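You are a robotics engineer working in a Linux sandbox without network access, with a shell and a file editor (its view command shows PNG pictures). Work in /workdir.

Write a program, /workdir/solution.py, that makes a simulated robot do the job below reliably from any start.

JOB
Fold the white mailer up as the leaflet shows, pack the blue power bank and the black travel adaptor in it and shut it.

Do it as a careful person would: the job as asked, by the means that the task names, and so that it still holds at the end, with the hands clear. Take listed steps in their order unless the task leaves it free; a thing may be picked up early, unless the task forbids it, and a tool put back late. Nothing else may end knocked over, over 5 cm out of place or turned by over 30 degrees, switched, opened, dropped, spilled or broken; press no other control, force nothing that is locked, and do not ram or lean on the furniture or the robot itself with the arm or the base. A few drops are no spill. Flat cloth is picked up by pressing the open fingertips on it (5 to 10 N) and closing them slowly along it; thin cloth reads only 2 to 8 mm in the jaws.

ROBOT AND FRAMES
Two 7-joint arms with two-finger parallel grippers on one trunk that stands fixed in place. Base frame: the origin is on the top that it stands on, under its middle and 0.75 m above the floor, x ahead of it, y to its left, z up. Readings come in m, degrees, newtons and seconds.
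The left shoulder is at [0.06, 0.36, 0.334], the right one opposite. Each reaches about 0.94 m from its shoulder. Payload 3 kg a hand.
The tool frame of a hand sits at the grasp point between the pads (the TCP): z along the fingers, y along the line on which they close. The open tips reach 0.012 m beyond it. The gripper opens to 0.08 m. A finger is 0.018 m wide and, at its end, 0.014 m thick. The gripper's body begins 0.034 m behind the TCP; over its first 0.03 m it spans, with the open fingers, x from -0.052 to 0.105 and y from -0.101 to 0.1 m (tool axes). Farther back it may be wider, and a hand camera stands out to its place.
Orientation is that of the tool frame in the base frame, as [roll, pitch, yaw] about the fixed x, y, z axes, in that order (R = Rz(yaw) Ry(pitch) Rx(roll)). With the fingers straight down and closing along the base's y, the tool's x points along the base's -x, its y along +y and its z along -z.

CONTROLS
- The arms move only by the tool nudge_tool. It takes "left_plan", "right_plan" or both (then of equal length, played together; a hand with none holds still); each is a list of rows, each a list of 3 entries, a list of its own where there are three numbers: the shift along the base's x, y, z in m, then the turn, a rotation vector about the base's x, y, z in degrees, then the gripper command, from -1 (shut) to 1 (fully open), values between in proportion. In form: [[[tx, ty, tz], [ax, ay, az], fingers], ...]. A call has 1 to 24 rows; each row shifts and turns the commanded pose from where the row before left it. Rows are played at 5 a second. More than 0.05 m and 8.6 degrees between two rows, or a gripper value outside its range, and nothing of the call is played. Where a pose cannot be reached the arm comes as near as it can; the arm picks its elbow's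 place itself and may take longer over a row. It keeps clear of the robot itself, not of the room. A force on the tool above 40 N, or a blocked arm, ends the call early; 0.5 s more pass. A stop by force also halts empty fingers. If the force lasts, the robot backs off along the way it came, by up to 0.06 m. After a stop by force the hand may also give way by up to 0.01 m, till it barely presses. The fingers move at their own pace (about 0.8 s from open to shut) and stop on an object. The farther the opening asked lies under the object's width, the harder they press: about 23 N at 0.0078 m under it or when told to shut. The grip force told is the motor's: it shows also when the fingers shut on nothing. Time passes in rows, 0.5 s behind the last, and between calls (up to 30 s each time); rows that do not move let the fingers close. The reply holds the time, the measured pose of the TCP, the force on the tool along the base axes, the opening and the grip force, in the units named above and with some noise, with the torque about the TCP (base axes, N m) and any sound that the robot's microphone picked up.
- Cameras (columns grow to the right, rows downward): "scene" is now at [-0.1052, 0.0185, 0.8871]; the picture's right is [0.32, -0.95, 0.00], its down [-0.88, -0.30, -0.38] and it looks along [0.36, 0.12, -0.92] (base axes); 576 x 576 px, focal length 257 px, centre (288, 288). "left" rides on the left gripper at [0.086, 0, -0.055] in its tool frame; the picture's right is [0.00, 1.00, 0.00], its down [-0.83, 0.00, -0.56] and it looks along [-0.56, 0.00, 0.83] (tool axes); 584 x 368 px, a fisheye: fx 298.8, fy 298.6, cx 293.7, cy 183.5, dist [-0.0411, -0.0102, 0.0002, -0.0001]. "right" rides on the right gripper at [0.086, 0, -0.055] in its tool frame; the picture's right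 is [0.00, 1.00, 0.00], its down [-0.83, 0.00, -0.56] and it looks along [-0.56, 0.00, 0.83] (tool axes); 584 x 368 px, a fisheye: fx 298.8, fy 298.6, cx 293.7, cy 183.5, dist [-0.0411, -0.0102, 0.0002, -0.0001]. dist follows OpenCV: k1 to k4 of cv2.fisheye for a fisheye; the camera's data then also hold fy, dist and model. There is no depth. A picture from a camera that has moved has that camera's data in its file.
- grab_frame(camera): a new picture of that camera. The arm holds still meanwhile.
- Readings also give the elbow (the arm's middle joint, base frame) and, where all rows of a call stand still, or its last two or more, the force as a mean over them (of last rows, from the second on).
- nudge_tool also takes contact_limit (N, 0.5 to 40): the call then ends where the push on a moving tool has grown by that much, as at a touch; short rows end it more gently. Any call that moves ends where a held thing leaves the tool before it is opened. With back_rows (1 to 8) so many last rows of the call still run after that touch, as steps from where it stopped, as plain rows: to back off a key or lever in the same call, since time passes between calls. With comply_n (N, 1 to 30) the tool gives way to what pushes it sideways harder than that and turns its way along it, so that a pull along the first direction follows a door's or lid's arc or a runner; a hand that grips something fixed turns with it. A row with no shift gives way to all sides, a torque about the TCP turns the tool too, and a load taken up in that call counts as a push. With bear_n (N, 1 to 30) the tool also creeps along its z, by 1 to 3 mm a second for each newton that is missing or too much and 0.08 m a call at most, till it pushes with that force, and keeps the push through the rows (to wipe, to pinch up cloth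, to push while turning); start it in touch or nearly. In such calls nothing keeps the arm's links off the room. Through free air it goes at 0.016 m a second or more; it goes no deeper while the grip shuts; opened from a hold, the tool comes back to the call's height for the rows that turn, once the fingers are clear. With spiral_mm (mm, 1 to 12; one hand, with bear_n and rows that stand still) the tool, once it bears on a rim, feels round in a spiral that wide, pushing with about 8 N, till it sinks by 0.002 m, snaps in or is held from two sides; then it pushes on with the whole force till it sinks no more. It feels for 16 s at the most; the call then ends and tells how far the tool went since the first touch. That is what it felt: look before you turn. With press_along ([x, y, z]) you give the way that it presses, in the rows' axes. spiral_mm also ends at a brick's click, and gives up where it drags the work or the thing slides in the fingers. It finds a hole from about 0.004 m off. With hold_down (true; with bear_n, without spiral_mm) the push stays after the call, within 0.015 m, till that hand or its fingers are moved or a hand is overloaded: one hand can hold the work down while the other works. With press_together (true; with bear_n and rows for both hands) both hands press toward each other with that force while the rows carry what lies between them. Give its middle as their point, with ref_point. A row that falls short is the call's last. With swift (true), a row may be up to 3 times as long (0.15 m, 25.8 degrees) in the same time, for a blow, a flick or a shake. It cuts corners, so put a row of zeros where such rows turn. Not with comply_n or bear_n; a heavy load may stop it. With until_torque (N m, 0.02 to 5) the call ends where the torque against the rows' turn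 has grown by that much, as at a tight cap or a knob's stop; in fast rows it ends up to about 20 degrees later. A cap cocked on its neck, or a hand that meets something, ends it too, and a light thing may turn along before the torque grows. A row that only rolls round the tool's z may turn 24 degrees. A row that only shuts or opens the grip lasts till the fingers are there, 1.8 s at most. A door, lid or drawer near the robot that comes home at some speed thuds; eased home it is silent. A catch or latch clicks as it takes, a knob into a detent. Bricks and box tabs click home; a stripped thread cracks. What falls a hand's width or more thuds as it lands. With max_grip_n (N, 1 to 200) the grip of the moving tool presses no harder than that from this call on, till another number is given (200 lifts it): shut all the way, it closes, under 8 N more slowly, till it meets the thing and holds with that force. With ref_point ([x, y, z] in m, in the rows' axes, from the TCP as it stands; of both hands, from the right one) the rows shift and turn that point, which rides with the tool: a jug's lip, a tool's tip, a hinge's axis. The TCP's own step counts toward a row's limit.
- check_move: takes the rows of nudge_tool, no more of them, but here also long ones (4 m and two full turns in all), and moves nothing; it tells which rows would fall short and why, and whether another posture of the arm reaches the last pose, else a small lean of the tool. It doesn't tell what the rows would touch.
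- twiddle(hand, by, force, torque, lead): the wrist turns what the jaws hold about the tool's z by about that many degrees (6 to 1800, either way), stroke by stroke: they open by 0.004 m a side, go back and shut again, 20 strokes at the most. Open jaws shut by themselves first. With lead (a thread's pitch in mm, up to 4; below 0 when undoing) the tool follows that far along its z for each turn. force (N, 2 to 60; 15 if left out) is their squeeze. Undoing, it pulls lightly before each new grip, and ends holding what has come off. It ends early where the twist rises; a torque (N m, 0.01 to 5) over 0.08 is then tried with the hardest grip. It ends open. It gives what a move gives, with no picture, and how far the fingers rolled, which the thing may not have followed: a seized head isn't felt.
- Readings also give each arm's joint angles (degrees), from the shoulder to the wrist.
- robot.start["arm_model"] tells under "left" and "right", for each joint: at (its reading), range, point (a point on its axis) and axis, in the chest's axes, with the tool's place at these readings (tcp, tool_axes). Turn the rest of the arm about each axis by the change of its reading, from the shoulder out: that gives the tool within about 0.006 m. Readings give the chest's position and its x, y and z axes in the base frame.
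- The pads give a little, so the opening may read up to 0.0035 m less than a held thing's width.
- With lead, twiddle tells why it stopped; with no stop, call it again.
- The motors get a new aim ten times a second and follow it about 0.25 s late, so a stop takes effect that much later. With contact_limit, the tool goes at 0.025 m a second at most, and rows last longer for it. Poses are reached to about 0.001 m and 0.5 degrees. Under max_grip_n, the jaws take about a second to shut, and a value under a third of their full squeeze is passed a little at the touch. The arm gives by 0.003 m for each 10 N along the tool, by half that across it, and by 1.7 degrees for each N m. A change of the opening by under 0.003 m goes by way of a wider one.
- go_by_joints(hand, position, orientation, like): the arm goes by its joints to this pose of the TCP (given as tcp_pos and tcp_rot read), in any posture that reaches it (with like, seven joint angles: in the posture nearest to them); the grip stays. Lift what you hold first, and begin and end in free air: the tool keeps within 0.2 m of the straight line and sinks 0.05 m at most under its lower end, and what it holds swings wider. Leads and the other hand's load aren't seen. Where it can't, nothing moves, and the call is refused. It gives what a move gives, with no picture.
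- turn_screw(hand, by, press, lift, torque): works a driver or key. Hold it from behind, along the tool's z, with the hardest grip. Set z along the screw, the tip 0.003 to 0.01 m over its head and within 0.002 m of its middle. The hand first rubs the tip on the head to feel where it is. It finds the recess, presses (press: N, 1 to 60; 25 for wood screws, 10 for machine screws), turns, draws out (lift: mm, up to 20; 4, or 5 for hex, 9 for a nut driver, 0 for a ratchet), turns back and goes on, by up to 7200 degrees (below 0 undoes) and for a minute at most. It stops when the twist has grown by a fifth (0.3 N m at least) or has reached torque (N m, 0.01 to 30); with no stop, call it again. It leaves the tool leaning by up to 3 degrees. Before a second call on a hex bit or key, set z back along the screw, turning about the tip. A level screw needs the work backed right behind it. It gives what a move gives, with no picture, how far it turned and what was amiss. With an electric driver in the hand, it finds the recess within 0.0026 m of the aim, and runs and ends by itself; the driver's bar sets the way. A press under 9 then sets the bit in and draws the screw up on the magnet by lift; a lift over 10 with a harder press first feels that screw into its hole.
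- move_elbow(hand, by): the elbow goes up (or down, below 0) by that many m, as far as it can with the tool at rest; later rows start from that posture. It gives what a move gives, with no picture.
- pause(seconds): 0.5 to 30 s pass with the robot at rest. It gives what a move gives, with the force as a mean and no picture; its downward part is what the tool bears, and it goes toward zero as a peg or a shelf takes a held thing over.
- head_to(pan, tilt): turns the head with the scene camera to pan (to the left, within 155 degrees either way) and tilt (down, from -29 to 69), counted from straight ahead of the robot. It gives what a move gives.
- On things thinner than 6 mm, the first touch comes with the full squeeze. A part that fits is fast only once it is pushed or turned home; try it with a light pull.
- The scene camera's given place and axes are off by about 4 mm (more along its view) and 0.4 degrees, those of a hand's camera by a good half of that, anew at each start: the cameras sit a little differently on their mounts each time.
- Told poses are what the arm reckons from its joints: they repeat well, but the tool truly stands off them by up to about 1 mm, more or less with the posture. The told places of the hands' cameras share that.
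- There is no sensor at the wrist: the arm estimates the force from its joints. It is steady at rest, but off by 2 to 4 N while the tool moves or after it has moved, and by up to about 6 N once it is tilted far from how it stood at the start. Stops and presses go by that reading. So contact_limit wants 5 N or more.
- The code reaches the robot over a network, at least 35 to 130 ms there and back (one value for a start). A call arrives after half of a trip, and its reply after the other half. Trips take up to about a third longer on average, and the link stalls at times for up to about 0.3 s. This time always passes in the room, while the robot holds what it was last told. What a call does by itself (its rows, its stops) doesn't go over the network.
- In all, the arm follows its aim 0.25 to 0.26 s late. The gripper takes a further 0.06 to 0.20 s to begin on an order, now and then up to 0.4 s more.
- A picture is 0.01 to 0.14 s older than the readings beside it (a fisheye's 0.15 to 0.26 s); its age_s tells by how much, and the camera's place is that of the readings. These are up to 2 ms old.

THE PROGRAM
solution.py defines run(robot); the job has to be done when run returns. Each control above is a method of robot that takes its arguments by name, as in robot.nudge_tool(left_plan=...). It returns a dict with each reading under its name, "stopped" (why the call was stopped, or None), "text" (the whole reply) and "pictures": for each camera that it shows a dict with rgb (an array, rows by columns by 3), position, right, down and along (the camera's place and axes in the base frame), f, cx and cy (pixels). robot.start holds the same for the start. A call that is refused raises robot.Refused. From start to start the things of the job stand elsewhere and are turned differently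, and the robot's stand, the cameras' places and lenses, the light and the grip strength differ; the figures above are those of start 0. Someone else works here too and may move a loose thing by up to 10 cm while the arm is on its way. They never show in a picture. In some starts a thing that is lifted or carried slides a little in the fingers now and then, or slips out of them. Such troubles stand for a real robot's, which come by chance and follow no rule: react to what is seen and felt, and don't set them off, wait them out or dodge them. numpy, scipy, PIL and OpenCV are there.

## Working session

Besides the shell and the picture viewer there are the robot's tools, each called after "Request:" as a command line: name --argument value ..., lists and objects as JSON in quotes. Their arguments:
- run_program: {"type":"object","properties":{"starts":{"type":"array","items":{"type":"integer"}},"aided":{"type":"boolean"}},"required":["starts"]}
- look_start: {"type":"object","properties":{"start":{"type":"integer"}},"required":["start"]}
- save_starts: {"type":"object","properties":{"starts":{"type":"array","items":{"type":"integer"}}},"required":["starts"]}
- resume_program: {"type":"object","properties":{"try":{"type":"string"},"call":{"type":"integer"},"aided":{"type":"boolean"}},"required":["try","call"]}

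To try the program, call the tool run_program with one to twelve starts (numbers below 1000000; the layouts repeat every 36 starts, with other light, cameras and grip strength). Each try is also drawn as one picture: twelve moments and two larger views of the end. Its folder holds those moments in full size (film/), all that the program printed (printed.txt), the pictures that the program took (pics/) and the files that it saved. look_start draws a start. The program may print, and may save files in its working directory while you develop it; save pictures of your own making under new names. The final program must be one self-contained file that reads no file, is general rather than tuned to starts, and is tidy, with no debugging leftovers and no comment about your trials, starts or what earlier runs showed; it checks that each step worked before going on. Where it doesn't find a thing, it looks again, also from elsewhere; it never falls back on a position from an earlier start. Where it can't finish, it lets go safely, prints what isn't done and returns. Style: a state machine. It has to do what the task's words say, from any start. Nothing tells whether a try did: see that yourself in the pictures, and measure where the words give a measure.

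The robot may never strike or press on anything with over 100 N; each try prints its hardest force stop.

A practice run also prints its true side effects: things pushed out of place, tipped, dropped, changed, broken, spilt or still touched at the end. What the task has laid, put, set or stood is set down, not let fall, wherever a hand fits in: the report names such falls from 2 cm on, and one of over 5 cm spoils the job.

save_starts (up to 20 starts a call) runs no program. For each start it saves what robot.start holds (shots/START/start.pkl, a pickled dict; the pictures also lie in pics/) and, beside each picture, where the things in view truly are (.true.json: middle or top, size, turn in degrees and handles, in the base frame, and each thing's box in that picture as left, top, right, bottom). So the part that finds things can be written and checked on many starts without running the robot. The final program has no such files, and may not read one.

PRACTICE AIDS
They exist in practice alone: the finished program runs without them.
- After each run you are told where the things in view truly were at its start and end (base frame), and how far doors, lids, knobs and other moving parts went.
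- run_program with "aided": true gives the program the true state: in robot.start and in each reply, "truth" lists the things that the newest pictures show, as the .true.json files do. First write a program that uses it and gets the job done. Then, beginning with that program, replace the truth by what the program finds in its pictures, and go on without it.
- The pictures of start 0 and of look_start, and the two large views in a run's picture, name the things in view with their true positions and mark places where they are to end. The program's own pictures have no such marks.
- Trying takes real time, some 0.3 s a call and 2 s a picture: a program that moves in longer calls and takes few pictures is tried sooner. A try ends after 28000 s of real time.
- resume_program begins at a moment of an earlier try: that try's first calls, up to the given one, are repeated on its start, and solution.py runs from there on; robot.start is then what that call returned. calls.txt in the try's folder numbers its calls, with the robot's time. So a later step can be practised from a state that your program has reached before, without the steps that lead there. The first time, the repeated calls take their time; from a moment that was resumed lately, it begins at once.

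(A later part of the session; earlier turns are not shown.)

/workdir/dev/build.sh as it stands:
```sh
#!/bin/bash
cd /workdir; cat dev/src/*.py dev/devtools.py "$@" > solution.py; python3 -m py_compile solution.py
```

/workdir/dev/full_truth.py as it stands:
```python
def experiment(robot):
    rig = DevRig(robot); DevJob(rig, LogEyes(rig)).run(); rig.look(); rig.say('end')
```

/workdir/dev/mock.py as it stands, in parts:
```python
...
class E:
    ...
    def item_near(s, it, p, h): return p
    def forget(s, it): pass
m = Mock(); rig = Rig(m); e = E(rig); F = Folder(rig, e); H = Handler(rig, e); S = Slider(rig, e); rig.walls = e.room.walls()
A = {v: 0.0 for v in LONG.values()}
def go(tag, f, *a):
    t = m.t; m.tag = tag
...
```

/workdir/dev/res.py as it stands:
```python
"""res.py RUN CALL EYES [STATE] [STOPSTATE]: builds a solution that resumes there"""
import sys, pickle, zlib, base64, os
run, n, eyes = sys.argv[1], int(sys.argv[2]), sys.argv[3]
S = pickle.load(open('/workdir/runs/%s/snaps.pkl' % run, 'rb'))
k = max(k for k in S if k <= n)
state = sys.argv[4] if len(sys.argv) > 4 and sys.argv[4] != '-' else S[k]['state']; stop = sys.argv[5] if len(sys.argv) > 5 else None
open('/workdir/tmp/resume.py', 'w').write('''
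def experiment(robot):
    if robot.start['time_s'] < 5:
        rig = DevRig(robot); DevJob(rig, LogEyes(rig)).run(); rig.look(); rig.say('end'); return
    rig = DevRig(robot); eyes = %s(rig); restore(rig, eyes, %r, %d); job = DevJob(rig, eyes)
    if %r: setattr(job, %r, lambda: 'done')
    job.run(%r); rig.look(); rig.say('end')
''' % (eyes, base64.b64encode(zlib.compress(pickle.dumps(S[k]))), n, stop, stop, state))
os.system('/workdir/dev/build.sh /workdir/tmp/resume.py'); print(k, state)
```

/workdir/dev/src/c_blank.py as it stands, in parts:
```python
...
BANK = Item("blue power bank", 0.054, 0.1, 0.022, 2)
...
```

```bash
cd /workdir; cat dev/src/e_eyes.py dev/devtools.py; cat tmp/tlay.txt | tail -n +15 | cut -c1-160
```

```text
# ---------------------------------------------------------------------------- looking

CAMERAS = ("scene",) + HANDS
FOLDED_OUTLINE = np.array([(-0.095, -0.065), (0.095, -0.065), (0.095, 0.19), (-0.095, 0.19)])
# Places and turns of the left hand, mirrored for the right, from which the cameras take in the whole table.
LOOKOUTS = ((0.42, 0.36, 0.3, 0), (0.42, 0.45, 0.33, 110), (0.36, 0.2, 0.33, -90), (0.42, 0.2, 0.33, -150),
            (0.4, 0.4, 0.38, 60), (0.36, 0.55, 0.3, 30))
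MAILER_LOOKOUTS = ((0.31, 0.15, 0.29, -90), (0.38, 0.2, 0.34, -120), (0.3, 0.16, 0.36, -60))


def lookout(hand, x, y, z, yaw):
    return above(hand, Pose(vec(x, y * SIDE[hand], 0), attitude(yaw * SIDE[hand])), z)


class Eyes:
    """Takes the pictures and remembers where the things are."""

    def __init__(self, rig):
        self.rig = rig
        self.mounts = {camera: np.zeros(6) for camera in CAMERAS}
        self.woods = {camera: np.zeros(3) for camera in CAMERAS}
        self.room = None
        self.shape = None
        self.places = {}
        self.views = []
        self.looked = None
        self.fast = []

    def view(self, camera, picture):
        arms = {hand: (self.rig.joints(hand), self.rig.pose(hand), self.rig.gap(hand)) for hand in HANDS}
        return View(camera, picture, arms, self.mounts[camera], self.woods[camera])

    def shoot(self, *cameras):
        self.rig.dwell(0.5)
        return [self.view(camera, self.rig.call("grab_frame", camera=camera)["pictures"][camera]) for camera in cameras]

    def look_from(self, x, y, z, yaw, middle=0.0, cameras=CAMERAS):
        self.rig.opening.update(left=OPEN, right=OPEN)
        self.rig.move({hand: self.rig.aim[hand] for hand in HANDS})
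        self.rig.spread({hand: lookout(hand, x, y + middle * SIDE[hand], z, yaw) for hand in HANDS})
        return self.shoot(*cameras)

    def survey(self):
        """Maps the table and finds the three things."""
        rig = self.rig
        views = [self.view(camera, picture) for camera, picture in rig.robot.start["pictures"].items()
                 if rig.reading is rig.robot.start]
        rig.call("head_to", pan=0, tilt=69)
        views += self.look_from(*LOOKOUTS[1]) + self.look_from(*LOOKOUTS[2])
        self.read_room(views)
        rig.walls = self.room.walls()

    def read_room(self, views):
        for camera in CAMERAS:
            self.woods[camera][:] = wood_colour([view for view in views if view.camera == camera])
        colours, seen = top_view(views)
        table = find_table(colours, seen)
        self.room = Room(table, np.zeros(Room.SHAPE, bool))
        if not self.read_blank(views[-3:]):
            self.blank()
        self.read_mounts(views)
        feet = np.vstack([FOOT_BALLS, POST[:1]])
        robot = (np.linalg.norm(Room.cells()[..., None, :] - feet[:, :2], axis=-1) < feet[:, 3] + 0.02).any(-1)
        for _ in range(2):
            self.room.clutter[:] = False
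            self.room.update([self.shape.place.spread(OUTLINE)] + [footprint(*pair) for pair in self.places.items()])
            self.room = Room(table, find_clutter(colours, seen, self.room, robot | (self.room.free < 0.03)))
            for item in ITEMS:
                self.read_item(item, views)

    def room_for(self, mover, only_tall=False):
        """The map with all that is in the way of an item or, for None, of the mailer."""
        outlines = [footprint(item, place) for item, place in self.places.items() if item != mover]
        if mover and self.shape.angles["front"] > 45:
            outlines.append(self.shape.place.spread(FOLDED_OUTLINE))
        elif mover and not only_tall:
            outlines.append(self.shape.place.spread(OUTLINE))
        self.room.update(outlines)
        return self.room

    # ------------------------------------------------------------------------ the items

    def forget(self, item):
        self.places.pop(item, None)

    def read_item(self, item, views):
        place = find_item(item, views, self.room)
        if place:
            self.places[item] = place

    def item(self, item):
        """Where an item lies; it is searched for if that is not known."""
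        for where in LOOKOUTS:
            if item not in self.places:
                self.read_item(item, self.look_from(*where))
        if item not in self.places:
            raise Trouble("the %s is not to be seen" % item.name)
        return self.places[item]

    def item_near(self, item, place, hand):
        """Where a hand's camera sees an item, turned as little as may be against the place given."""
        self.forget(item)
        self.read_item(item, self.shoot(hand))
        if item not in self.places:
            raise Trouble("the %s is not where it was" % item.name)
        seen = self.places[item]
        return seen._replace(yaw=place.yaw + wrap(item.ways * (seen.yaw - place.yaw)) / item.ways)

    def packed(self):
        """The items that the last look shows inside the mailer, with their X in it."""
        return find_packed(self.views, self.shape.place)

    # ------------------------------------------------------------------------ the mailer

    def expect(self, place):
        self.shape = self.shape._replace(place=place)

    def read_blank(self, views):
        place, share = find_blank(views, self.room)
        if share > 0.6:
            self.shape = Shape(place, FLAT)
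        return share > 0.6

    def blank(self):
        """The flat blank's place, wherever it lies; items that show elsewhere than they lay are noted, too."""
        self.rig.rest(*HANDS)
        views = self.shoot("scene")
        if not self.read_blank(views) and not any(self.read_blank(self.look_from(*where)) for where in LOOKOUTS[2:]):
            raise Trouble("the mailer is not to be seen")
        for item, known in self.places.items():
            seen = find_item(item, views, self.room)
            if seen and np.linalg.norm(seen.at() - known.at()) > 0.02:
                self.places[item] = seen
        return self.shape.place

    def read_mounts(self, views):
        refine(views, as_state(self.shape), (6, 4, 3, 2, 2), cameras=CAMERAS)

    def calibrate(self):
        """Finds how the cameras sit on their mounts, from pictures of the flat blank from all sides."""
        views = self.look_from(*MAILER_LOOKOUTS[0])
        for hand in HANDS:
            self.rig.rest(OTHER[hand])
            for where in ((0.25, 0.03, 0.27, -180), (0.2, 0.03, 0.27, -10)):
                self.rig.travel(hand, lookout(hand, *where))
                views += self.shoot(hand)
        self.read_mounts(views)

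    def read_shape(self, views, sought):
        state, share = find_shape(views, as_state(self.shape), [name for name in sought if name not in self.fast])
        if share > 0.6:
            self.shape = as_shape(state)
        return share > 0.6

    def look(self):
        """The mailer's place and the angles of its creases."""
        if self.looked is not self.rig.reading:
            middle = float(np.clip(self.shape.place.y, -0.1, 0.1))
            for where in MAILER_LOOKOUTS:
                self.views = self.look_from(*where, middle)
                if self.read_shape(self.views, NAMES[1:]):
                    break
            else:
                raise Trouble("the mailer is not to be made out")
            self.looked = self.rig.reading
        return self.shape

    def look_at_lid(self):
        """The lid's slope, with one more picture from low behind the mailer, where a gap shows best."""
        box = self.look().place
        self.rig.rest("right")
        pose = tip_over(box.at(-0.02, 0.1), 0.11, attitude(box.yaw - 90, 38, box.yaw + 90))
        self.rig.hover("left", pose, OPEN)
        self.rig.must({"left": pose})
        self.read_shape(self.views + self.shoot("left"), ["lid"])
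        self.rig.leave("left")
        return self.shape.angles["back"] + self.shape.angles["lid"]

    def glance(self, hand):
        """The mailer's shape while the other hand holds its front and back walls up and this one works on its side."""
        self.shape = self.shape._replace(angles={**self.shape.angles, "front": 87, "back": 87})
        if not self.read_shape(self.shoot("scene", hand), of(hand, SIDE_PARTS)):
            raise Trouble("the mailer is not to be made out")
        return self.shape

    def confirm(self, hand):
        if not self.still_there(self.shoot(hand)):
            raise Trouble("the mailer lies elsewhere now")

    def still_there(self, views):
        return still_there(views, as_state(self.shape))


# ============================================================ DEV ONLY
LOG = open('log.txt', 'w')
np.set_printoptions(precision=4, suppress=True, linewidth=200)
def log(*a):
    print(*a, file=LOG); LOG.flush()
SH={'front wall':'F','back wall':'B','lid':'L','tuck flap':'T','left front ear':'lfe','right front ear':'rfe','left back ear':'lbe','right back ear':'rbe','left outer wall':'lo','left wall top':'lt','left inner wall':'li','right outer wall':'ro','right wall top':'rt','right inner wall':'ri','left lid wing':'lw','right lid wing':'rw'}
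class DevRig(Rig):
    def __init__(s, robot):
        s.pool = set(); s.n = 0; s.things = {}; s.ang = {}; s.seen = {}; s.verbose = False; s.box = None
        super().__init__(robot); s.take(robot.start)
        for h in HANDS:
            if robot.start[h + '_grip_force'] > 3: s.opening[h] = 0
    def take(s, r):
        tr = r.get('truth', [])
        if isinstance(tr, dict): tr = tr.get('things', [])
        s.seen = {}; s.fresh = set()
        for t in tr:
            n = t['name']; s.things[n] = t; s.fresh.add(n); s.pool.add(n)
            if n == 'white mailer': s.box = Place(t['centre'][0], t['centre'][1], t['yaw']); s.tilt = (t.get('tilt'), t['centre'][2])
            elif n.startswith('white mailer ') and n[13:] in SH: s.ang[SH[n[13:]]] = s.seen[SH[n[13:]]] = t['now']
        Y = []
        for n, t in s.things.items():
            if n in s.fresh and n[13:] in ('front wall', 'back wall', 'left outer wall', 'right outer wall'):
                Y.append((n[13:], vec(*t['pivot'])))
        s.pivots = dict(Y)
    def call(s, name, **kw):
        try: r = super().call(name, **kw)
        except s.robot.Refused as e:
            log('   REFUSED', name, str(e)[:200]); raise
        s.n += 1; s.take(r)
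        extra = ' '.join(l for l in r['text'].split('\n') if not l.startswith(('hardest press','left_','right_','time_s','chest','head pan','pictures','truth','left joints','right joints','stopped','stops so far')))
        if name != 'grab_frame' and (r.get('stopped') or extra.strip()): log(f'   [{s.n}] {name}', r.get('stopped') and str(r['stopped'])[:110] or '', extra[:220])
        return r
    def say(s, tag, hands='lr'):
        r = s.reading; o = f"[{s.n}] {tag} t={r['time_s']:.0f}"
        for h in HANDS:
            if h[0] in hands:
                o += f" | {h[0]} {np.round(s.pose(h).p*1000).astype(int).tolist()} F{np.round(s.force(h)).astype(int).tolist()} g{s.gap(h)*1000:.0f}".replace(', ', ',')
                if 'q' in hands: o += ' q' + str(np.round(s.joints(h)).astype(int).tolist()).replace(' ', '')
        b = s.box
        log(o, f'| box {b.x*1000:.0f},{b.y*1000:.0f},{b.yaw:.0f}' + (f' tilt{s.tilt}' if s.tilt[0] else '') if b else '', ' '.join(f'{k}={v:.0f}' for k, v in sorted(s.seen.items()) if abs(v) > 1.5))
    def must(s, paths, **k):
        try: super().must(paths, **k)
        finally:
            if s.verbose: s.say('      .', ''.join(h[0] for h in paths))
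    def look(s, c='scene'): return s.call('grab_frame', camera=c)
LONG={'F':'front','B':'back','L':'lid','T':'tuck','lfe':'left front ear','rfe':'right front ear','lbe':'left back ear','rbe':'right back ear','lo':'left outer','lt':'left top','li':'left inner','ro':'right outer','rt':'right top','ri':'right inner','lw':'left wing','rw':'right wing'}
import pickle
RECORDS=[]
def record(kind, rig, views, **more):
    RECORDS.append(dict(kind=kind, n=rig.n, t=rig.reading['time_s'], state=getattr(rig,'state',None), views=[v if isinstance(v, dict) else v.note for v in views], box=rig.box and tuple(fine_box(rig)), ang=dict(rig.ang), things={k:v for k,v in rig.things.items() if k in (BANK.name, ADAPTOR.name)}, fresh=set(rig.pool), **more))
    pickle.dump(RECORDS, open('records.pkl','wb'))
def note(rig, camera, picture):
    return dict(camera=camera, sum=int(np.asarray(picture['rgb'], np.int64).sum()), joints={h: rig.joints(h).tolist() for h in HANDS}, poses={h: (rig.pose(h).p.tolist(), rig.pose(h).R.tolist()) for h in HANDS}, gaps={h: rig.gap(h) for h in HANDS})
def perr(p, x, y, yaw, ways=1): return '%.1f,%.1f,%.1f' % (1000 * (p.x - x), 1000 * (p.y - y), wrap(ways * (p.yaw - yaw)) / ways)
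class LogEyes(Eyes):
    """real perception, recorded"""
    def view(s, camera, picture):
        v = super().view(camera, picture); v.note = note(s.rig, camera, picture); return v
    def shoot(s, *c):
        s.rig.pool = set(); return super().shoot(*c)
    def rec(s, kind, views, **more):
        record(kind, s.rig, views, mounts={**{c: m.copy() for c, m in s.mounts.items()}, **{'w' + c: m.copy() for c, m in s.woods.items()}}, before=s.shape and as_state(s.shape), table=s.room and s.room.table, **more)
    def read_room(s, views):
        s.rec('room', views); s.quiet = True; super().read_room(views); s.quiet = False; log('  table', np.round(s.room.table, 3)); pickle.dump(s.room.clutter, open('clutter.pkl', 'wb'))
        for it in ITEMS: s.tell(it)
    quiet = False
    def tell(s, it):
        t = s.rig.things.get(it.name); p = s.places.get(it)
        log('  item', it.name[:5], p and '%.3f,%.3f,%.0f' % p, t and p and 'err ' + perr(p, *t['centre'][:2], t['yaw'], it.ways), t and (t['centre'][2] > 0.015 or t['centre'][2] < 0.01 or t['tilt']) and t or '')
    def read_item(s, it, views):
        super().read_item(it, views)
        if not s.quiet: s.rec('item', views, item=it.name); s.tell(it)
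    def read_blank(s, views):
        s.rec('blank', views); ok = super().read_blank(views)
        log('[%d] blank t=%.0f' % (s.rig.n, s.rig.reading['time_s']), ok and '%.3f,%.3f,%.1f' % s.shape.place, ok and s.rig.box and 'err ' + perr(s.shape.place, *fine_box(s.rig))); return ok
    def read_mounts(s, views):
        if not s.quiet: s.rec('mounts', views)
        super().read_mounts(views)
    subst = True
    def truth_shape(s):
        rig = s.rig; return Shape(Place(*map(float, fine_box(rig))), {v: rig.ang.get(k, 0.0) for k, v in LONG.items()})
    def read_shape(s, views, sought):
        rig = s.rig; s.rec('shape', views, sought=list(sought), fast=list(s.fast)); ok = super().read_shape(views, sought)
        if not rig.box:
            log('[%d] SHAPE t=%.0f' % (rig.n, rig.reading['time_s']), ok, '%.3f,%.3f,%.1f' % s.shape.place, ' '.join('%s=%.0f' % (k, s.shape.angles[v]) for k, v in LONG.items() if abs(s.shape.angles[v]) > 3)); return ok
        T = s.truth_shape(); d = as_state(s.shape) - as_state(T); d[2] = wrap(d[2]); rig.seen = dict(rig.ang)
        errs = ' '.join('%s%+.0f' % (k, d[ENTRY[v]]) for k, v in LONG.items() if abs(d[ENTRY[v]]) > 4.5 and k[1:] not in ('t', 'i'))
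        bad = not ok or np.linalg.norm(d[:2]) > 0.006 or abs(d[2]) > 3 or any(abs(d[ENTRY[v]]) > 20 for k, v in LONG.items() if k[1:] not in ('t', 'i'))
        rig.say('SHAPE%d %.2f err %s %s%s' % (len(views), share_seen(views, as_state(s.shape)), perr(s.shape.place, *T.place), errs, ' PERR' * int(bad)), '')
        if bad and s.subst: s.shape = T; return True
        return ok
    def packed(s):
        out = super().packed(); true = {}
        for it in ITEMS:
            t = s.rig.things.get(it.name); b = s.shape.place
            if t:
                X, Y = turned(vec(*t['centre'][:2]) - (b.x, b.y), -b.yaw)
                if abs(X) < 0.08 and abs(Y) < 0.06: true[it] = X
        log('  packed', {k.name[:5]: round(v, 3) for k, v in out.items()}, 'true', {k.name[:5]: round(float(v), 3) for k, v in true.items()}, 'PERR' if s.rig.box and set(out) != set(true) else '')
        return true if s.rig.box and s.subst and set(out) != set(true) else out
    def still_there(s, views):
        s.rec('confirm', views); ok = super().still_there(views); b = s.rig.box
        if b and ok != near(b, s.shape.place, 0.009, 4):
            s.rig.say('confirm %s PERR' % ok, '')
            if s.subst: return not ok
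        return ok
class DevJob(Job):
    def __init__(s, rig, eyes):
        super().__init__(rig, eyes)
        for name in s.STATES: setattr(s, name, s.wrapped(name, getattr(s, name)))
        for obj, names in ((s.handler, 'draw_out pick carry set_down pack'), (s.slider, 'push drag'), (s.folder, 'prise bend take_wing drop_wing take_front drop_front turn_ear gather_ears lift_side roll_side squeeze_again raise_lid tuck_lid press_lid')):
            for name in names.split(): setattr(obj, name, s.traced(name, getattr(obj, name)))
    def wrapped(s, name, f):
        def g():
            e = s.eyes; SNAPS[s.rig.n] = dict(state=name, mounts={c: m.tolist() for c, m in e.mounts.items()}, woods={c: m.tolist() for c, m in e.woods.items()}, table=e.room and tuple(map(float, e.room.table)), clutter=e.room and np.packbits(e.room.clutter).tobytes(), places={i.name: tuple(map(float, p)) for i, p in e.places.items()}, shape=e.shape and as_state(e.shape).tolist(), things=dict(s.rig.things), ang=dict(s.rig.ang), box=s.rig.box and tuple(s.rig.box), fast=list(e.fast), clicks=s.rig.clicks); pickle.dump(SNAPS, open('snaps.pkl', 'wb'))
            s.rig.state = name; log('== %s [%d] t=%.0f' % (name, s.rig.n, s.rig.reading['time_s']))
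            try: return f()
            except Trouble as e:
                import traceback
                s.rig.say('TROUBLE %s @%s' % (e, '>'.join('%s:%d' % (x.name, x.lineno) for x in traceback.extract_tb(e.__traceback__)[1:] if x.name != 'g')), 'lrq'); raise
        return g
    def traced(s, name, f):
        def g(*a, **k):
            s.rig.verbose = name in VERBOSE
            try: r = f(*a, **k)
            finally: s.rig.verbose = False
            s.rig.say('  ' + name, ''); return r
        return g
def run(robot):
    import traceback
    try: experiment(robot)
    except Exception: log(traceback.format_exc())
def fine_box(rig):
    """box place from the pivots of the parts"""
    P = {'front wall': (0, -0.0615), 'back wall': (0, 0.0615), 'left outer wall': (-0.093, 0), 'right outer wall': (0.093, 0)}
    flat = {'tuck flap': (0, 0.254), 'lid': (0, 0.134), 'left lid wing': (-0.082, 0.194), 'right lid wing': (0.082, 0.194)}
    b = rig.box; A = [(0, 0)]; W = [(b.x, b.y)]
    for n, t in rig.things.items():
        if n in rig.pool and 'pivot' in t and t['pivot'][2] < 0.0035:
            loc = turned(vec(*t['pivot'][:2]) - (b.x, b.y), -b.yaw)
            if n[13:] in P or n[13:] in flat: A.append({**P, **flat}[n[13:]]); W.append(t['pivot'][:2])
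    A, W = np.array(A, float), np.array(W, float); a, w = A - A.mean(0), W - W.mean(0)
    if len(A) < 3: return b
    yaw = math.degrees(math.atan2((a[:,0]*w[:,1]-a[:,1]*w[:,0]).sum(), (a*w).sum())); o = W.mean(0) - turned(A.mean(0), yaw)
    res = np.abs(turned(A, yaw) + o - W).max()
    if res > 0.002: log('   fine_box residual', res)
    return Place(o[0], o[1], yaw)

SNAPS = {}
VERBOSE = ('tuck_lid', 'lift_side', 'roll_side', 'squeeze_again', 'gather_ears')
def restore(rig, eyes, blob, n):
    import base64, zlib
    d = pickle.loads(zlib.decompress(base64.b64decode(blob))); rig.n = n
    for c in CAMERAS: eyes.mounts[c][:] = d['mounts'][c]; eyes.woods[c][:] = d['woods'][c]
    eyes.room = Room(d['table'], np.unpackbits(np.frombuffer(d['clutter'], np.uint8))[:Room.SHAPE[0] * Room.SHAPE[1]].reshape(Room.SHAPE) > 0)
    rig.walls = eyes.room.walls(); eyes.fast = d.get('fast', of('left', LOCKED) + of('right', LOCKED)); rig.clicks = d.get('clicks', 2)
    eyes.places = {i: Place(*d['places'][i.name]) for i in ITEMS if i.name in d['places']}; eyes.shape = as_shape(np.array(d['shape']))
    rig.things = {**d['things'], **rig.things}; rig.ang = {**d['ang'], **rig.ang}; rig.box = rig.box or (d['box'] and Place(*d['box']))
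    return d['state']
14 | blu 0.25,-0.15 l l0 ->0.28,0.70  | bla 0.14,0.60 l l28 ->0.30,0.86 
15 | blu 0.26,-0.16 l l0 ->0.30,0.80  | bla 0.26,0.61 l l14 ->0.32,0.64 
16 | blu 0.31,-0.06 l l0 ->0.18,0.72  | bla 0.03,0.70 ok l
17 | blu 0.20,-0.17 l l0 ->0.18,0.74  | bla 0.27,0.54 l l14 ->0.28,0.64 
18 | blu 0.16,-0.20 DRAW right[ 0.  0. 45.]q[57,15,0,159,0,51,0] self83 post74 oth305 (nopark) | bla 0.24,0.54 l l28 ->0.18,0.72 
19 | blu 0.25,-0.12 l l0 ->0.18,0.72  | bla 0.00,0.64 l l14 ->0.28,0.66 
```

```bash
cd /workdir; cat dev/tlay.py; python3 - <<'E'
import re
s=open('/workdir/dev/mock.py').read()
s=s.replace("    def forget(s, it): pass\n","    def forget(s, it): pass\n    @property\n    def places(s): return {BANK: s.at}\n")
open('/workdir/dev/mock.py','w').write(s)
E
dev/build.sh dev/full_truth.py; time python3 dev/mock.py 2>&1 | tail -18
```

```text
exec(open('/workdir/dev/per.py').read())
import sys
class Rb:
    class Refused(Exception): pass
ims=[]
for st in range(36):
    rb=Rb(); rb.start=pickle.load(open('/workdir/shots/%d/start.pkl'%st,'rb')); rig=Rig(rb); eyes=Eyes(rig)
    T={}
    for f in glob.glob(f'/workdir/shots/{st}/pics/*.true.json'):
        d=json.load(open(f)); d=d['things'] if isinstance(d,dict) else d
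        for t in d: T[t['name']]=t
    V=[eyes.view(c,p) for c,p in rb.start['pictures'].items()]
    w=wood_colour([v for v in V if v.camera=='scene'])
    import builtins
    wc=wood_colour; wood_colour=lambda views: w
    b=T['white mailer']; bp=Place(*b['centre'][:2],b['yaw']); miss=[]
    def fake(): eyes.shape=Shape(bp,FLAT); miss.append('BLANK')
    eyes.blank=fake
    eyes.read_room(V); wood_colour=wc
    rig.walls=eyes.room.walls()
    o=['%d'%st]+miss
    if not miss and not near(eyes.shape.place,bp,0.01,2): o.append('BADBLANK')
    for it in ITEMS:
        t=T[it.name]; p=Place(*t['centre'][:2],t['yaw'])
        if it in eyes.places and np.linalg.norm(eyes.places[it].at()-p.at())>0.015: o.append('BAD'+it.name[:5])
        eyes.places[it]=p
    h=Handler(rig,eyes)
    for it in ITEMS:
        p=eyes.places[it]; up=next(h.grasps(it,p),None); s='| %s %.2f,%.2f'%(it.name[:3],p.x,p.y)
        if in_the_way(it,p) or up is None:
            g=next((g for g in h.grasps(it,p,(0,14,28,40),(0,-15,15)) if h.parking(it,g)),None)
            if g:
                pk=h.parking(it,g); np_=Place(*(pk.p+pk.R[:,2]*TIP)[:2],bearing(pk.R[:,1])); eyes.places[it]=np_
                s+=' %s l%.0f ->%.2f,%.2f %s'%(g.hand[0],math.degrees(math.acos(min(1,-g.R[2,2]))),np_.x,np_.y,'' if next(h.grasps(it,np_),None) else 'NOREGRASP')
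            else:
                class Got(Exception): pass
                def hv(hand,pose,*a): raise Got(hand+str(polar(hand,pose)[3:].round())+rep(hand,pose))
                rig.rest=lambda *a: None; rig.hover=hv
                try: h.draw_out(it,p)
                except Got as e: s+=' DRAW %s'%e+(' (nopark)' if next(h.grasps(it,p,(0,14,28,40),(0,-15,15)),None) else '')
                except Trouble: s+=' NONE'
        else: s+=' ok '+up.hand[0]
        o.append(s)
    print(*o,flush=True)
carry t=20 0.064 0.133
rside t=106 -0.003 0.003
lside t=111 -0.023 0.126
lid-79 t=23 0.128 0.128
lid-3 t=48 -0.001 0.097
lid75 t=19 0.073 0.138
asidePlace(x=0.15, y=-0.18, yaw=-51) t=34 0.021 0.168
packPlace(x=0.15, y=-0.18, yaw=-51) t=31 0.021 0.15
asidePlace(x=0.18, y=0.55, yaw=74) t=27 0.096 0.168
packPlace(x=0.18, y=0.55, yaw=74) t=27 0.096 0.168
asidePlace(x=0.03, y=0.7, yaw=41) t=26 0.137 0.168
packPlace(x=0.03, y=0.7, yaw=41) t=36 0.097 0.15
   trouble asidePlace(x=0.28, y=-0.6, yaw=10) the blue power bank is out of reach
asidePlace(x=0.28, y=-0.6, yaw=10) t=1 None 0.168
   trouble packPlace(x=0.28, y=-0.6, yaw=10) the blue power bank is out of reach
packPlace(x=0.28, y=-0.6, yaw=10) t=1 None 0.168
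asidePlace(x=0.08, y=-0.15, yaw=-96) t=34 0.029 0.168
packPlace(x=0.08, y=-0.15, yaw=-96) t=34 0.029 0.168
real	0m6.976s
user	0m6.868s
sys	0m0.116s
```

```bash
cd /workdir; cat dev/src/c_blank.py | sed -n 1,185p; cat tmp/tlay.txt | tail -n +21 | cut -c1-160
```

```text
# ---------------------------------------------------------------------------- the blank and the room

# The mailer's frame: X along the front wall, Y from the middle of the bottom toward the lid.
CARD = 0.003
HALF_OUTLINE = np.array([
    (0.012, -0.134), (0.090, -0.134), (0.090, -0.132), (0.121, -0.130), (0.146, -0.116), (0.146, -0.0628),
    (0.166, -0.0628), (0.166, -0.0588), (0.243, -0.056), (0.243, 0.056), (0.166, 0.0588), (0.166, 0.0628),
    (0.146, 0.0628), (0.146, 0.116), (0.121, 0.130), (0.090, 0.132), (0.082, 0.137), (0.093, 0.138), (0.105, 0.144),
    (0.121, 0.157), (0.133, 0.170), (0.145, 0.187), (0.145, 0.224), (0.082, 0.246), (0.082, 0.253), (0.0765, 0.253),
    (0.0765, 0.298), (0.071, 0.312), (0.057, 0.318)])
OUTLINE = np.vstack([HALF_OUTLINE, HALF_OUTLINE[::-1] * (-1, 1)])
MIDDLE = vec(0, 0.061)


class Place(namedtuple("Place", "x y yaw")):
    """Where a thing lies on the table."""

    def at(self, X=0.0, Y=0.0, z=0.0):
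        return vec(self.x, self.y, z) + X * heading(self.yaw) + Y * heading(self.yaw + 90)

    def spread(self, points):
        return turned(points, self.yaw) + (self.x, self.y)

    def moved(self, shift):
        return Place(self.x + shift[0], self.y + shift[1], self.yaw)


Item = namedtuple("Item", "name width length height ways")  # ways: from how many sides it can be gripped
BANK = Item("blue power bank", 0.054, 0.1, 0.022, 2)
ADAPTOR = Item("black travel adaptor", 0.05, 0.056, 0.026, 4)
ITEMS = (BANK, ADAPTOR)
Shape = namedtuple("Shape", "place angles")


def footprint(item, place):
    return place.spread(np.array([(-1, -1), (1, -1), (1, 1), (-1, 1)]) * (item.width / 2, item.length / 2))


class Room:
    """A map of the table: its bounds and what else lies on it."""

    CELL = 0.01
    CORNER = vec(-0.6, -1.2)
    SHAPE = (150, 240)

    def __init__(self, table, clutter):
        self.table = table
        self.clutter = clutter
        self.amid_clutter = cv2.erode(clutter.astype(np.uint8), np.ones((7, 7), np.uint8))
        self.update([])

    @classmethod
    def cells(cls):
        return np.stack(np.indices(cls.SHAPE), -1) * cls.CELL + cls.CORNER

    def update(self, outlines):
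        taken = self.clutter.astype(np.uint8)
        for outline in outlines:
            cv2.fillPoly(taken, [np.round((outline - self.CORNER) / self.CELL)[:, ::-1].astype(np.int32)], 1)
        self.free = self.CELL * (cv2.distanceTransform(1 - taken, cv2.DIST_L2, 5).clip(0, 100)
                                 - cv2.distanceTransform(taken, cv2.DIST_L2, 5))

    def walls(self):
        """The lowest and the highest x and y that the arms may take up: a wall may stand at the table's far edges."""
        x0, x1, y0, y1 = self.table
        return vec(-1, min(y0, -0.55)), vec(max(x1, 0.72) - 0.005, y1)

    def index(self, points):
        index = np.clip(np.round((points[..., :2] - self.CORNER) / self.CELL), 0, np.array(self.SHAPE) - 1).astype(int)
        return index[..., 0], index[..., 1]

    def distance(self, points):
        """From points to the nearest thing on the table."""
        return self.free[self.index(points)]

    def littered(self, point):
        return self.amid_clutter[self.index(point)]

    def inside(self, points):
        """From points to the table's edge; below 0 beyond it."""
        x0, x1, y0, y1 = self.table
        x, y = points[..., 0], points[..., 1]
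        return np.minimum(np.minimum(x - x0, x1 - x), np.minimum(y - y0, y1 - y))


# ---------------------------------------------------------------------------- planning how the flat blank slides

GYRATION = 0.15
PUSH_LENGTHS = vec(0.008, 0.016, 0.026, 0.04, 0.06, 0.08, 0.105, 0.13, 0.16, 0.19, 0.22, 0.25)
RIM = OUTLINE[[3, 4, 8, 9, 21, 22, 27, 28]]
RIM = np.vstack([RIM, RIM * (-1, 1), [(0, -0.134), (0, 0.318), (0.243, 0), (-0.243, 0)]]) - MIDDLE
Pushes = namedtuple("Pushes", "way turn shift tip")


def edge_pushes():
    """For seats of a fingertip round the blank and lengths of a push: how the blank and the tip move."""
    seats = []
    for a, b, count in (((0.035, -0.134), (0.095, -0.134), 3), ((0.146, -0.101), (0.146, -0.095), 1),
                        ((0.185, -0.058), (0.22, -0.057), 2), ((0.243, -0.035), (0.243, 0.035), 3),
                        ((0.22, 0.057), (0.185, 0.058), 2), ((0.146, 0.095), (0.146, 0.101), 1),
                        ((0.145, 0.205), (0.145, 0.21), 1), ((0.125, 0.231), (0.115, 0.2345), 1),
                        ((0.0765, 0.285), (0.0765, 0.29), 1), ((0.04, 0.318), (0.0, 0.318), 2)):
        inward = heading(bearing(np.subtract(b, a)) + 90)[:2]
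        seats += [(point - 0.012 * inward, inward, (-14, 0, 14)) for point in np.linspace(a, b, count)]
    for point, way, spread in (((0.158, -0.075), 135, 50), ((0.158, 0.075), -135, 50), ((0.127, 0.143), -174, 50),
                               ((0.089, 0.256), -145, 40)):
        seats.append((vec(*point), heading(way)[:2], np.linspace(-spread, spread, 5)))
    seats += [(point * (-1, 1), way * (-1, 1), slants) for point, way, slants in seats if point[0] > 1e-6]
    seat, way, force = np.array([(point - MIDDLE, way, turned(way, slant))
                                 for point, way, slants in seats for slant in slants]).transpose(1, 0, 2)
    spin = (seat[:, 0] * force[:, 1] - seat[:, 1] * force[:, 0]) / GYRATION ** 2
    spin[np.abs(spin) < 1e-3] = 1e-3
    speed = np.linalg.norm(force + spin[:, None] * turned(seat, 90), axis=1)
    turn = np.degrees((spin / speed)[:, None] * PUSH_LENGTHS)
    pole = (turned(force, 90) / spin[:, None])[:, None]
    shift = pole - turned(pole, turn)
    tip = np.concatenate([(seat - 0.03 * way)[:, None], seat[:, None], shift + turned(seat[:, None], turn)], 1)
    return Pushes(way, turn, shift, tip)


PUSHES = edge_pushes()


def within_reach(hand, points, room):
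    """Where an upright hand can work on the table."""
    radius = np.linalg.norm(points - FOOT[hand][:2], axis=-1)
    x, outward = points[..., 0], points[..., 1] * SIDE[hand]
    return ((radius > 0.32) & (radius < 0.72) & (x > np.where(outward > 0.15, 0.2, 0.15)) & (outward > -0.16)
            & (outward < 0.62) & (room.distance(points) > 0.035))


def plan_slide(place, goal, room):
    """The first move of a cheap series of pushes on the edge, which turn, and drags, which shift.

    Gives (None, shift, None) for a drag and (hand, path of the fingertip, bearing of its way in) for a push.
    """
    def middle(p):
        return np.r_[p.spread(MIDDLE), p.yaw]

    def risk(states):
        rim = states[:, None, :2] + turned(RIM[None], states[:, 2:])
        hit = np.maximum(0.02 - room.distance(rim).min(1), 0)
        overhang = np.maximum(-room.inside(rim).min(1) - 0.08, 0)
        return (hit / 0.015) ** 2 + (overhang / 0.04) ** 2

    start, end = middle(place), middle(goal)
    askew, way = abs(wrap(start[2] - end[2])), end[:2] - start[:2]
    if askew < 2 or askew < min(45, 250 * np.linalg.norm(way)) and risk(np.linspace(start, end, 4)[1:]).max() < 0.5:
        return None, way, None
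    spots = np.array([(x, y) for x in np.arange(0.11, 0.26, 0.035) for y in np.arange(-0.16, 0.17, 0.08)] + [end[:2]])
    states, cost, first = start[None], np.zeros(1), None
    best_cost, best_move = math.inf, None
    for _ in range(8):
        tips = states[:, None, None, :2] + turned(PUSHES.tip[None], states[:, 2][:, None, None])
        left, right = (np.logical_and.accumulate(within_reach(hand, tips, room), 2)[:, :, 2:] for hand in HANDS)
        i, j, k = np.nonzero(left | right)
        pushed = np.c_[states[i, :2] + turned(PUSHES.shift[j, k], states[i, 2]), states[i, 2] + PUSHES.turn[j, k]]
        risks = np.zeros(left.shape)
        risks[i, j, k] = risk(pushed)
        push_cost = cost[i] + 1 + np.maximum.accumulate(risks, 2)[i, j, k] + 0.6 * (PUSH_LENGTHS[k] / 0.25) ** 2
        use_right = right[i, j, k] & (~left[i, j, k] | (tips[i, j, 1, 1] + tips[i, j, k + 2, 1] > 0))
        m, n = np.indices((len(states), len(spots))).reshape(2, -1)
        dragged = np.c_[spots[n], states[m, 2]]
        way = np.linalg.norm((dragged - states[m])[:, :2], axis=1)
        drag_cost = (cost[m] + 0.7 + way / 0.1 + np.maximum(risk(dragged), risk((dragged + states[m]) / 2))
                     + 10 * (way < 0.02))
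        first = np.vstack([np.c_[j, k, use_right], np.c_[n, n * 0 - 1, n * 0]]) if first is None else first[np.r_[i, m]]
        states, cost = np.vstack([pushed, dragged]), np.r_[push_cost, drag_cost]
        askew = np.abs(wrap(states[:, 2] - end[2]))
        remainder = np.linalg.norm((states - end)[:, :2], axis=1) / 0.1
        total = cost + remainder + np.where(askew < 3.4, askew / 3.4, 50 + askew / 3)
        if total.min() < best_cost:
            best_cost, best_move = total.min(), first[total.argmin()]
        order = np.argsort(cost + 0.7 * remainder + askew / 17)[:3000]
        distinct = np.unique(np.round(states[order] / (0.03, 0.04, 11.5)).astype(int), axis=0, return_index=True)[1]
        keep = order[np.sort(distinct)[:30]]
        states, cost, first = states[keep], cost[keep], first[keep]
        if cost.min() + 1 > best_cost:
            break
    j, k, hand = best_move
    if k < 0:
        return None, spots[j] - start[:2], None
    return HANDS[hand], start[:2] + turned(PUSHES.tip[j, :k + 3], place.yaw), bearing(PUSHES.way[j]) + place.yaw
20 | blu 0.15,-0.17 l l28 ->0.18,0.72  | bla 0.26,0.58 l l14 ->0.30,0.64 
21 | blu 0.15,-0.13 l l14 ->0.20,0.74  | bla 0.15,0.61 l l28 ->0.26,0.90 
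22 | blu 0.15,-0.15 l l0 ->0.18,0.72  | bla 0.33,0.62 ok l
23 | blu 0.15,-0.04 l l28 ->0.32,0.64  | bla 0.18,0.72 ok l
24 | blu 0.12,0.57 DRAW left[ 0.  0. 35.]q[-74,11,0,162,0,42,0] self90 post243 oth514 | bla 0.09,-0.17 r l40 ->0.54,-0.44 
25 | blu 0.26,-0.37 r l40 ->0.30,-0.66  | bla 0.26,0.40 l l40 ->0.30,0.66 
26 | blu 0.26,-0.28 DRAW right[ 0. -0. 35.]q[22,11,0,162,0,42,0] self89 post221 oth436 (nopark) | bla 0.31,0.38 l l28 ->0.26,0.68 
27 | blu 0.06,0.62 l l28 ->0.28,0.76  | bla 0.15,-0.17 l l0 ->0.10,0.88 
28 | blu 0.30,-0.17 l l0 ->0.30,0.68  | bla 0.18,0.55 l l28 ->0.24,0.80 
29 | blu 0.09,-0.14 DRAW right[-79.  57.  11.]q[36,20,14,160,47,55,4] self65 post64 oth329 | bla 0.19,0.66 l l14 ->0.18,0.72 
30 | blu 0.22,-0.10 l l0 ->0.30,0.82  | bla 0.21,0.67 ok l
31 | blu 0.08,-0.15 l l40 ->0.30,0.66  | bla 0.16,0.59 l l28 ->0.24,0.80 
```

```bash
cd /workdir; pkill -f tlay.py; tail -n +33 tmp/tlay.txt | cut -c1-160; python3 dev/res.py 068_start3 724 LogEyes
```

```text
32 | blu 0.29,-0.06 l l0 ->0.28,0.78  | bla 0.17,0.66 l l14 ->0.12,0.70 
33 | blu 0.16,-0.19 l l0 ->0.32,0.68  | bla 0.18,0.58 l l28 ->0.30,0.82 
34 | blu 0.18,-0.18 l l14 ->0.18,0.72  | bla 0.30,0.57 l l14 ->0.30,0.64 
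35 | blu 0.15,-0.14 l l0 ->0.30,0.68  | bla 0.17,0.64 l l14 ->0.30,0.86 
724 lid
```

Request:
run_program --starts '[36,37,39,41,45,48,52,55,60,62,63,65]' --aided true

```text
start 36: the program ran to its end; ended at 1399 s after 833 calls; force stops 1, the hardest at 40 N; side effects: none; picture: runs/069_start36/film.png
truly, at the start (base frame, m): white mailer middle [0.229, 0.227, 0.002], turned 122.0 degrees; blue power bank middle [0.151, -0.184, 0.011], turned -51.0 degrees; white mailer inside top [0.225, 0.225, 0.003], turned 122.0 degrees; black travel adaptor middle [0.314, 0.6, 0.013], turned -57.0 degrees; folded teal t-shirt middle [-0.004, 0.798, 0.031], turned 91.0 degrees; folded teal t-shirt middle [-0.013, 0.793, 0.01], turned 89.0 degrees; white mailer left inner wall middle [0.339, 0.049, 0.002], turned to 0.0 degrees (shut 90.0, open 0.0); white mailer left front ear middle [0.373, 0.178, 0.002], turned to -0.0 degrees (shut 90.0, open 0.0)
truly, at the end (base frame, m): white mailer middle [0.276, -0.004, 0.002], turned -91.0 degrees; blue power bank middle [0.287, 0.023, 0.014], turned 89.0 degrees; white mailer inside top [0.28, -0.004, 0.003], turned -91.0 degrees; white mailer right lid wing middle [0.288, -0.087, 0.11], turned to 87.3 degrees (shut 90.0, open 0.0); white mailer left lid wing middle [0.291, 0.079, 0.11], turned to 87.8 degrees (shut 90.0, open 0.0); white mailer right wall top middle [0.274, -0.094, 0.075], turned to 82.7 degrees (shut 90.0, open 0.0); white mailer left wall top middle [0.278, 0.086, 0.075], turned to 80.6 degrees (shut 90.0, open 0.0); white mailer right back ear middle [0.312, -0.094, 0.039], turned to 89.5 degrees (shut 90.0, open 0.0); white mailer left back ear middle [0.315, 0.086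, 0.039], turned to 89.5 degrees (shut 90.0, open 0.0); white mailer right outer wall middle [0.274, -0.097, 0.038], turned to 89.7 degrees (shut 90.0, open 0.0); white mailer left outer wall middle [0.278, 0.09, 0.038], turned to 89.7 degrees (shut 90.0, open 0.0); white mailer right inner wall middle [0.274, -0.09, 0.039], turned to 96.7 degrees (shut 90.0, open 0.0); white mailer left inner wall middle [0.277, 0.083, 0.04], turned to 98.8 degrees (shut 90.0, open 0.0); white mailer lid middle [0.313, -0.004, 0.125], turned to 38.0 degrees (shut 90.0, open 0.0); white mailer tuck flap middle [0.248, -0.003, 0.174], turned to 60.5 degrees (shut 90.0, open 0.0); white mailer back wall middle [0.341, -0.005, 0.038], turned to 84.1 degrees (shut 90.0, open 0.0)
truly, parts that move: white mailer left inner wall turns from 90 (shut) to 0 (open) degrees: 0 at the start, -1.3 to 108.5 on the way, 98.8 at the end; white mailer left front ear turns from 90 (shut) to 0 (open) degrees: -0 at the start, -0.1 to 147.1 on the way, 89.6 at the end; white mailer right front ear turns from 90 (shut) to 0 (open) degrees: -0 at the start, -0 to 147.3 on the way, 89.6 at the end; white mailer front wall turns from 90 (shut) to 0 (open) degrees: 0 at the start, 0 to 133.1 on the way, 90.7 at the end; white mailer right outer wall turns from 90 (shut) to 0 (open) degrees: 0 at the start, -0.9 to 90.3 on the way, 89.7 at the end; white mailer right wall top turns from 90 (shut) to 0 (open) degrees: 0 at the start, -0.2 to 96.1 on the way, 82.7 at the end; white mailer right inner wall turns from 90 (shut) to 0 (open) degrees: 0 at the start, -0.1 to 111.5 on the way, 96.7 at the end; white mailer left wall top turns from 90 (shut) to 0 (open) degrees: 0 at the start, -1.4 to 99.3 on the way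, 80.6 at the end
While shutting the lid: the lid met something.
While shutting the lid: a move was stopped or fell short.
While shutting the lid: a move was stopped or fell short.
While shutting the lid: a move was stopped or fell short.
While shutting the lid: a move was stopped or fell short.
While shutting the lid: a move was stopped or fell short.
While shutting the lid: a move was stopped or fell short.
While shutting the lid: a move was stopped or fell short.
While shutting the lid: a move was stopped or fell short.
Not done: shutting the lid.

start 37: the program ran to its end; ended at 1723 s after 1000 calls; force stops 3, the hardest at 40 N; side effects: none; picture: runs/069_start37/film.png
truly, at the start (base frame, m): white mailer middle [0.191, -0.16, 0.002], turned 101.0 degrees; blue power bank middle [0.065, 0.132, 0.011], turned -94.0 degrees; white mailer inside top [0.187, -0.16, 0.003], turned 101.0 degrees; black travel adaptor middle [0.224, -0.564, 0.013], turned 68.0 degrees; red t-shirt middle [0.552, -0.06, 0.023], its own corners (two of the hem, then the upper outer ends) [[0.636, -0.092, 0.007], [0.553, -0.105, 0.026], [0.521, -0.012, 0.006], [0.629, -0.176, 0.006]], the middle of its top edge [0.461, -0.054, 0.008], 25% lying open; laundry tray middle [0.56, -0.21, 0.02], turned -90.0 degrees; yellow long-sleeved t-shirt middle [0.565, -0.356, 0.024], its own corners (two of the hem, then the upper outer ends) [[0.627, -0.316, 0.009], [0.631, -0.356, 0.006], [0.601, -0.435, 0.008], [0.488, -0.348, 0.006]], the middle of its top edge [0.589, -0.438, 0.006], 18% lying open; folded teal t-shirt middle [0.305, -0.798, 0.031], turned -89.0 degrees; folded teal t-shirt middle [0.314, -0.793, 0.01], turned -91.0 degrees; white mailer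 front wall middle [0.287, -0.141, 0.002], turned to 0.0 degrees (shut 90.0, open 0.0)
truly, at the end (base frame, m): white mailer middle [0.268, 0.001, 0.002], turned -91.0 degrees; mailer leaflet middle [0.58, 0.407, 0.133], turned -93.0 degrees; yellow long-sleeved t-shirt middle [0.567, -0.352, 0.024], its own corners (two of the hem, then the upper outer ends) [[0.629, -0.312, 0.009], [0.633, -0.352, 0.006], [0.603, -0.431, 0.008], [0.491, -0.344, 0.006]], the middle of its top edge [0.592, -0.434, 0.006], 18% lying open; laundry tray middle [0.562, -0.206, 0.02], turned -90.0 degrees; white mailer left wall top middle [0.27, 0.092, 0.075], turned to 79.9 degrees (shut 90.0, open 0.0); white mailer right wall top middle [0.267, -0.089, 0.075], turned to 79.8 degrees (shut 90.0, open 0.0); white mailer left back ear middle [0.306, 0.091, 0.038], turned to 89.5 degrees (shut 90.0, open 0.0); white mailer right back ear middle [0.302, -0.089, 0.038], turned to 89.5 degrees (shut 90.0, open 0.0); white mailer left outer wall middle [0.27, 0.095, 0.038], turned to 89.7 degrees (shut 90.0, open 0.0); white mailer right outer wall middle [0.266, -0.092, 0.038], turned to 89.7 degrees (shut 90.0, open 0.0); white mailer left inner wall middle [0.27, 0.088, 0.04], turned to 99.5 degrees (shut 90.0, open 0.0); white mailer right lid wing middle [0.274, -0.081, 0.045], turned to 89.2 degrees (shut 90.0, open 0.0); white mailer right inner wall middle [0.267, -0.085, 0.04], turned to 99.5 degrees (shut 90.0, open 0.0); red t-shirt middle [0.554, -0.056, 0.023], its own corners (two of the hem, then the upper outer ends) [[0.638, -0.088, 0.007], [0.555, -0.101, 0.025], [0.523, -0.009, 0.006], [0.631, -0.172, 0.006]], the middle of its top edge [0.463, -0.05, 0.008], 25% lying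 open; white mailer lid middle [0.274, 0.001, 0.072], turned to 95.5 degrees (shut 90.0, open 0.0); white mailer back wall middle [0.332, 0.0, 0.038], turned to 86.6 degrees (shut 90.0, open 0.0)
truly, parts that move: white mailer front wall turns from 90 (shut) to 0 (open) degrees: 0 at the start, 0 to 135.2 on the way, 89.6 at the end; white mailer left inner wall turns from 90 (shut) to 0 (open) degrees: 0 at the start, -0.1 to 109.7 on the way, 99.5 at the end; white mailer left front ear turns from 90 (shut) to 0 (open) degrees: -0 at the start, -1.7 to 146.9 on the way, 89.6 at the end; white mailer left wall top turns from 90 (shut) to 0 (open) degrees: 0 at the start, 0 to 99.6 on the way, 79.9 at the end; white mailer left outer wall turns from 90 (shut) to 0 (open) degrees: -0 at the start, -0.1 to 90.3 on the way, 89.7 at the end; white mailer right front ear turns from 90 (shut) to 0 (open) degrees: -0 at the start, -1.7 to 147.1 on the way, 89.6 at the end; white mailer right outer wall turns from 90 (shut) to 0 (open) degrees: 0 at the start, -0.2 to 90.3 on the way, 89.7 at the end; white mailer left back ear turns from 90 (shut) to 0 (open) degrees: 0 at the start, -1.2 to 153.4 on the way, 89.5 at the end
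While making room: the blue power bank is not where it was.
While locking the left side: the side did not stay up.
Not done: shutting the lid.

start 39: the program ran to its end; ended at 1510 s after 864 calls; force stops 1, the hardest at 40 N; side effects: none; picture: runs/069_start39/film.png
truly, at the start (base frame, m): white mailer middle [0.175, 0.109, 0.002], turned 135.0 degrees; blue power bank middle [0.232, 0.538, 0.011], turned 89.0 degrees; white mailer inside top [0.172, 0.106, 0.003], turned 135.0 degrees; black travel adaptor middle [0.078, -0.22, 0.013], turned -169.0 degrees; yellow long-sleeved t-shirt middle [0.565, 0.044, 0.024], its own corners (two of the hem, then the upper outer ends) [[0.627, 0.084, 0.009], [0.631, 0.044, 0.006], [0.601, -0.035, 0.008], [0.488, 0.052, 0.006]], the middle of its top edge [0.589, -0.038, 0.006], 18% lying open; laundry tray middle [0.56, 0.19, 0.02], turned -90.0 degrees; white mailer left front ear middle [0.326, 0.094, 0.002], turned to -0.0 degrees (shut 90.0, open 0.0); white mailer left inner wall middle [0.323, -0.039, 0.002], turned to 0.0 degrees (shut 90.0, open 0.0); white mailer left wall top middle [0.295, -0.011, 0.002], turned to 0.0 degrees (shut 90.0, open 0.0); red t-shirt middle [0.552, 0.34, 0.023], its own corners (two of the hem, then the upper outer ends) [[0.636, 0.308, 0.007], [0.553, 0.295, 0.026], [0.521, 0.388, 0.006], [0.629, 0.224, 0.006]], the middle of its top edge [0.461, 0.346, 0.008], 25% lying open; white mailer left outer wall middle [0.267, 0.017, 0.002], turned to 0.0 degrees (shut 90.0, open 0.0); white mailer front wall middle [0.244, 0.178, 0.002], turned to 0.0 degrees (shut 90.0, open 0.0); mailer leaflet middle [0.481, 0.743, 0.133], turned -88.0 degrees
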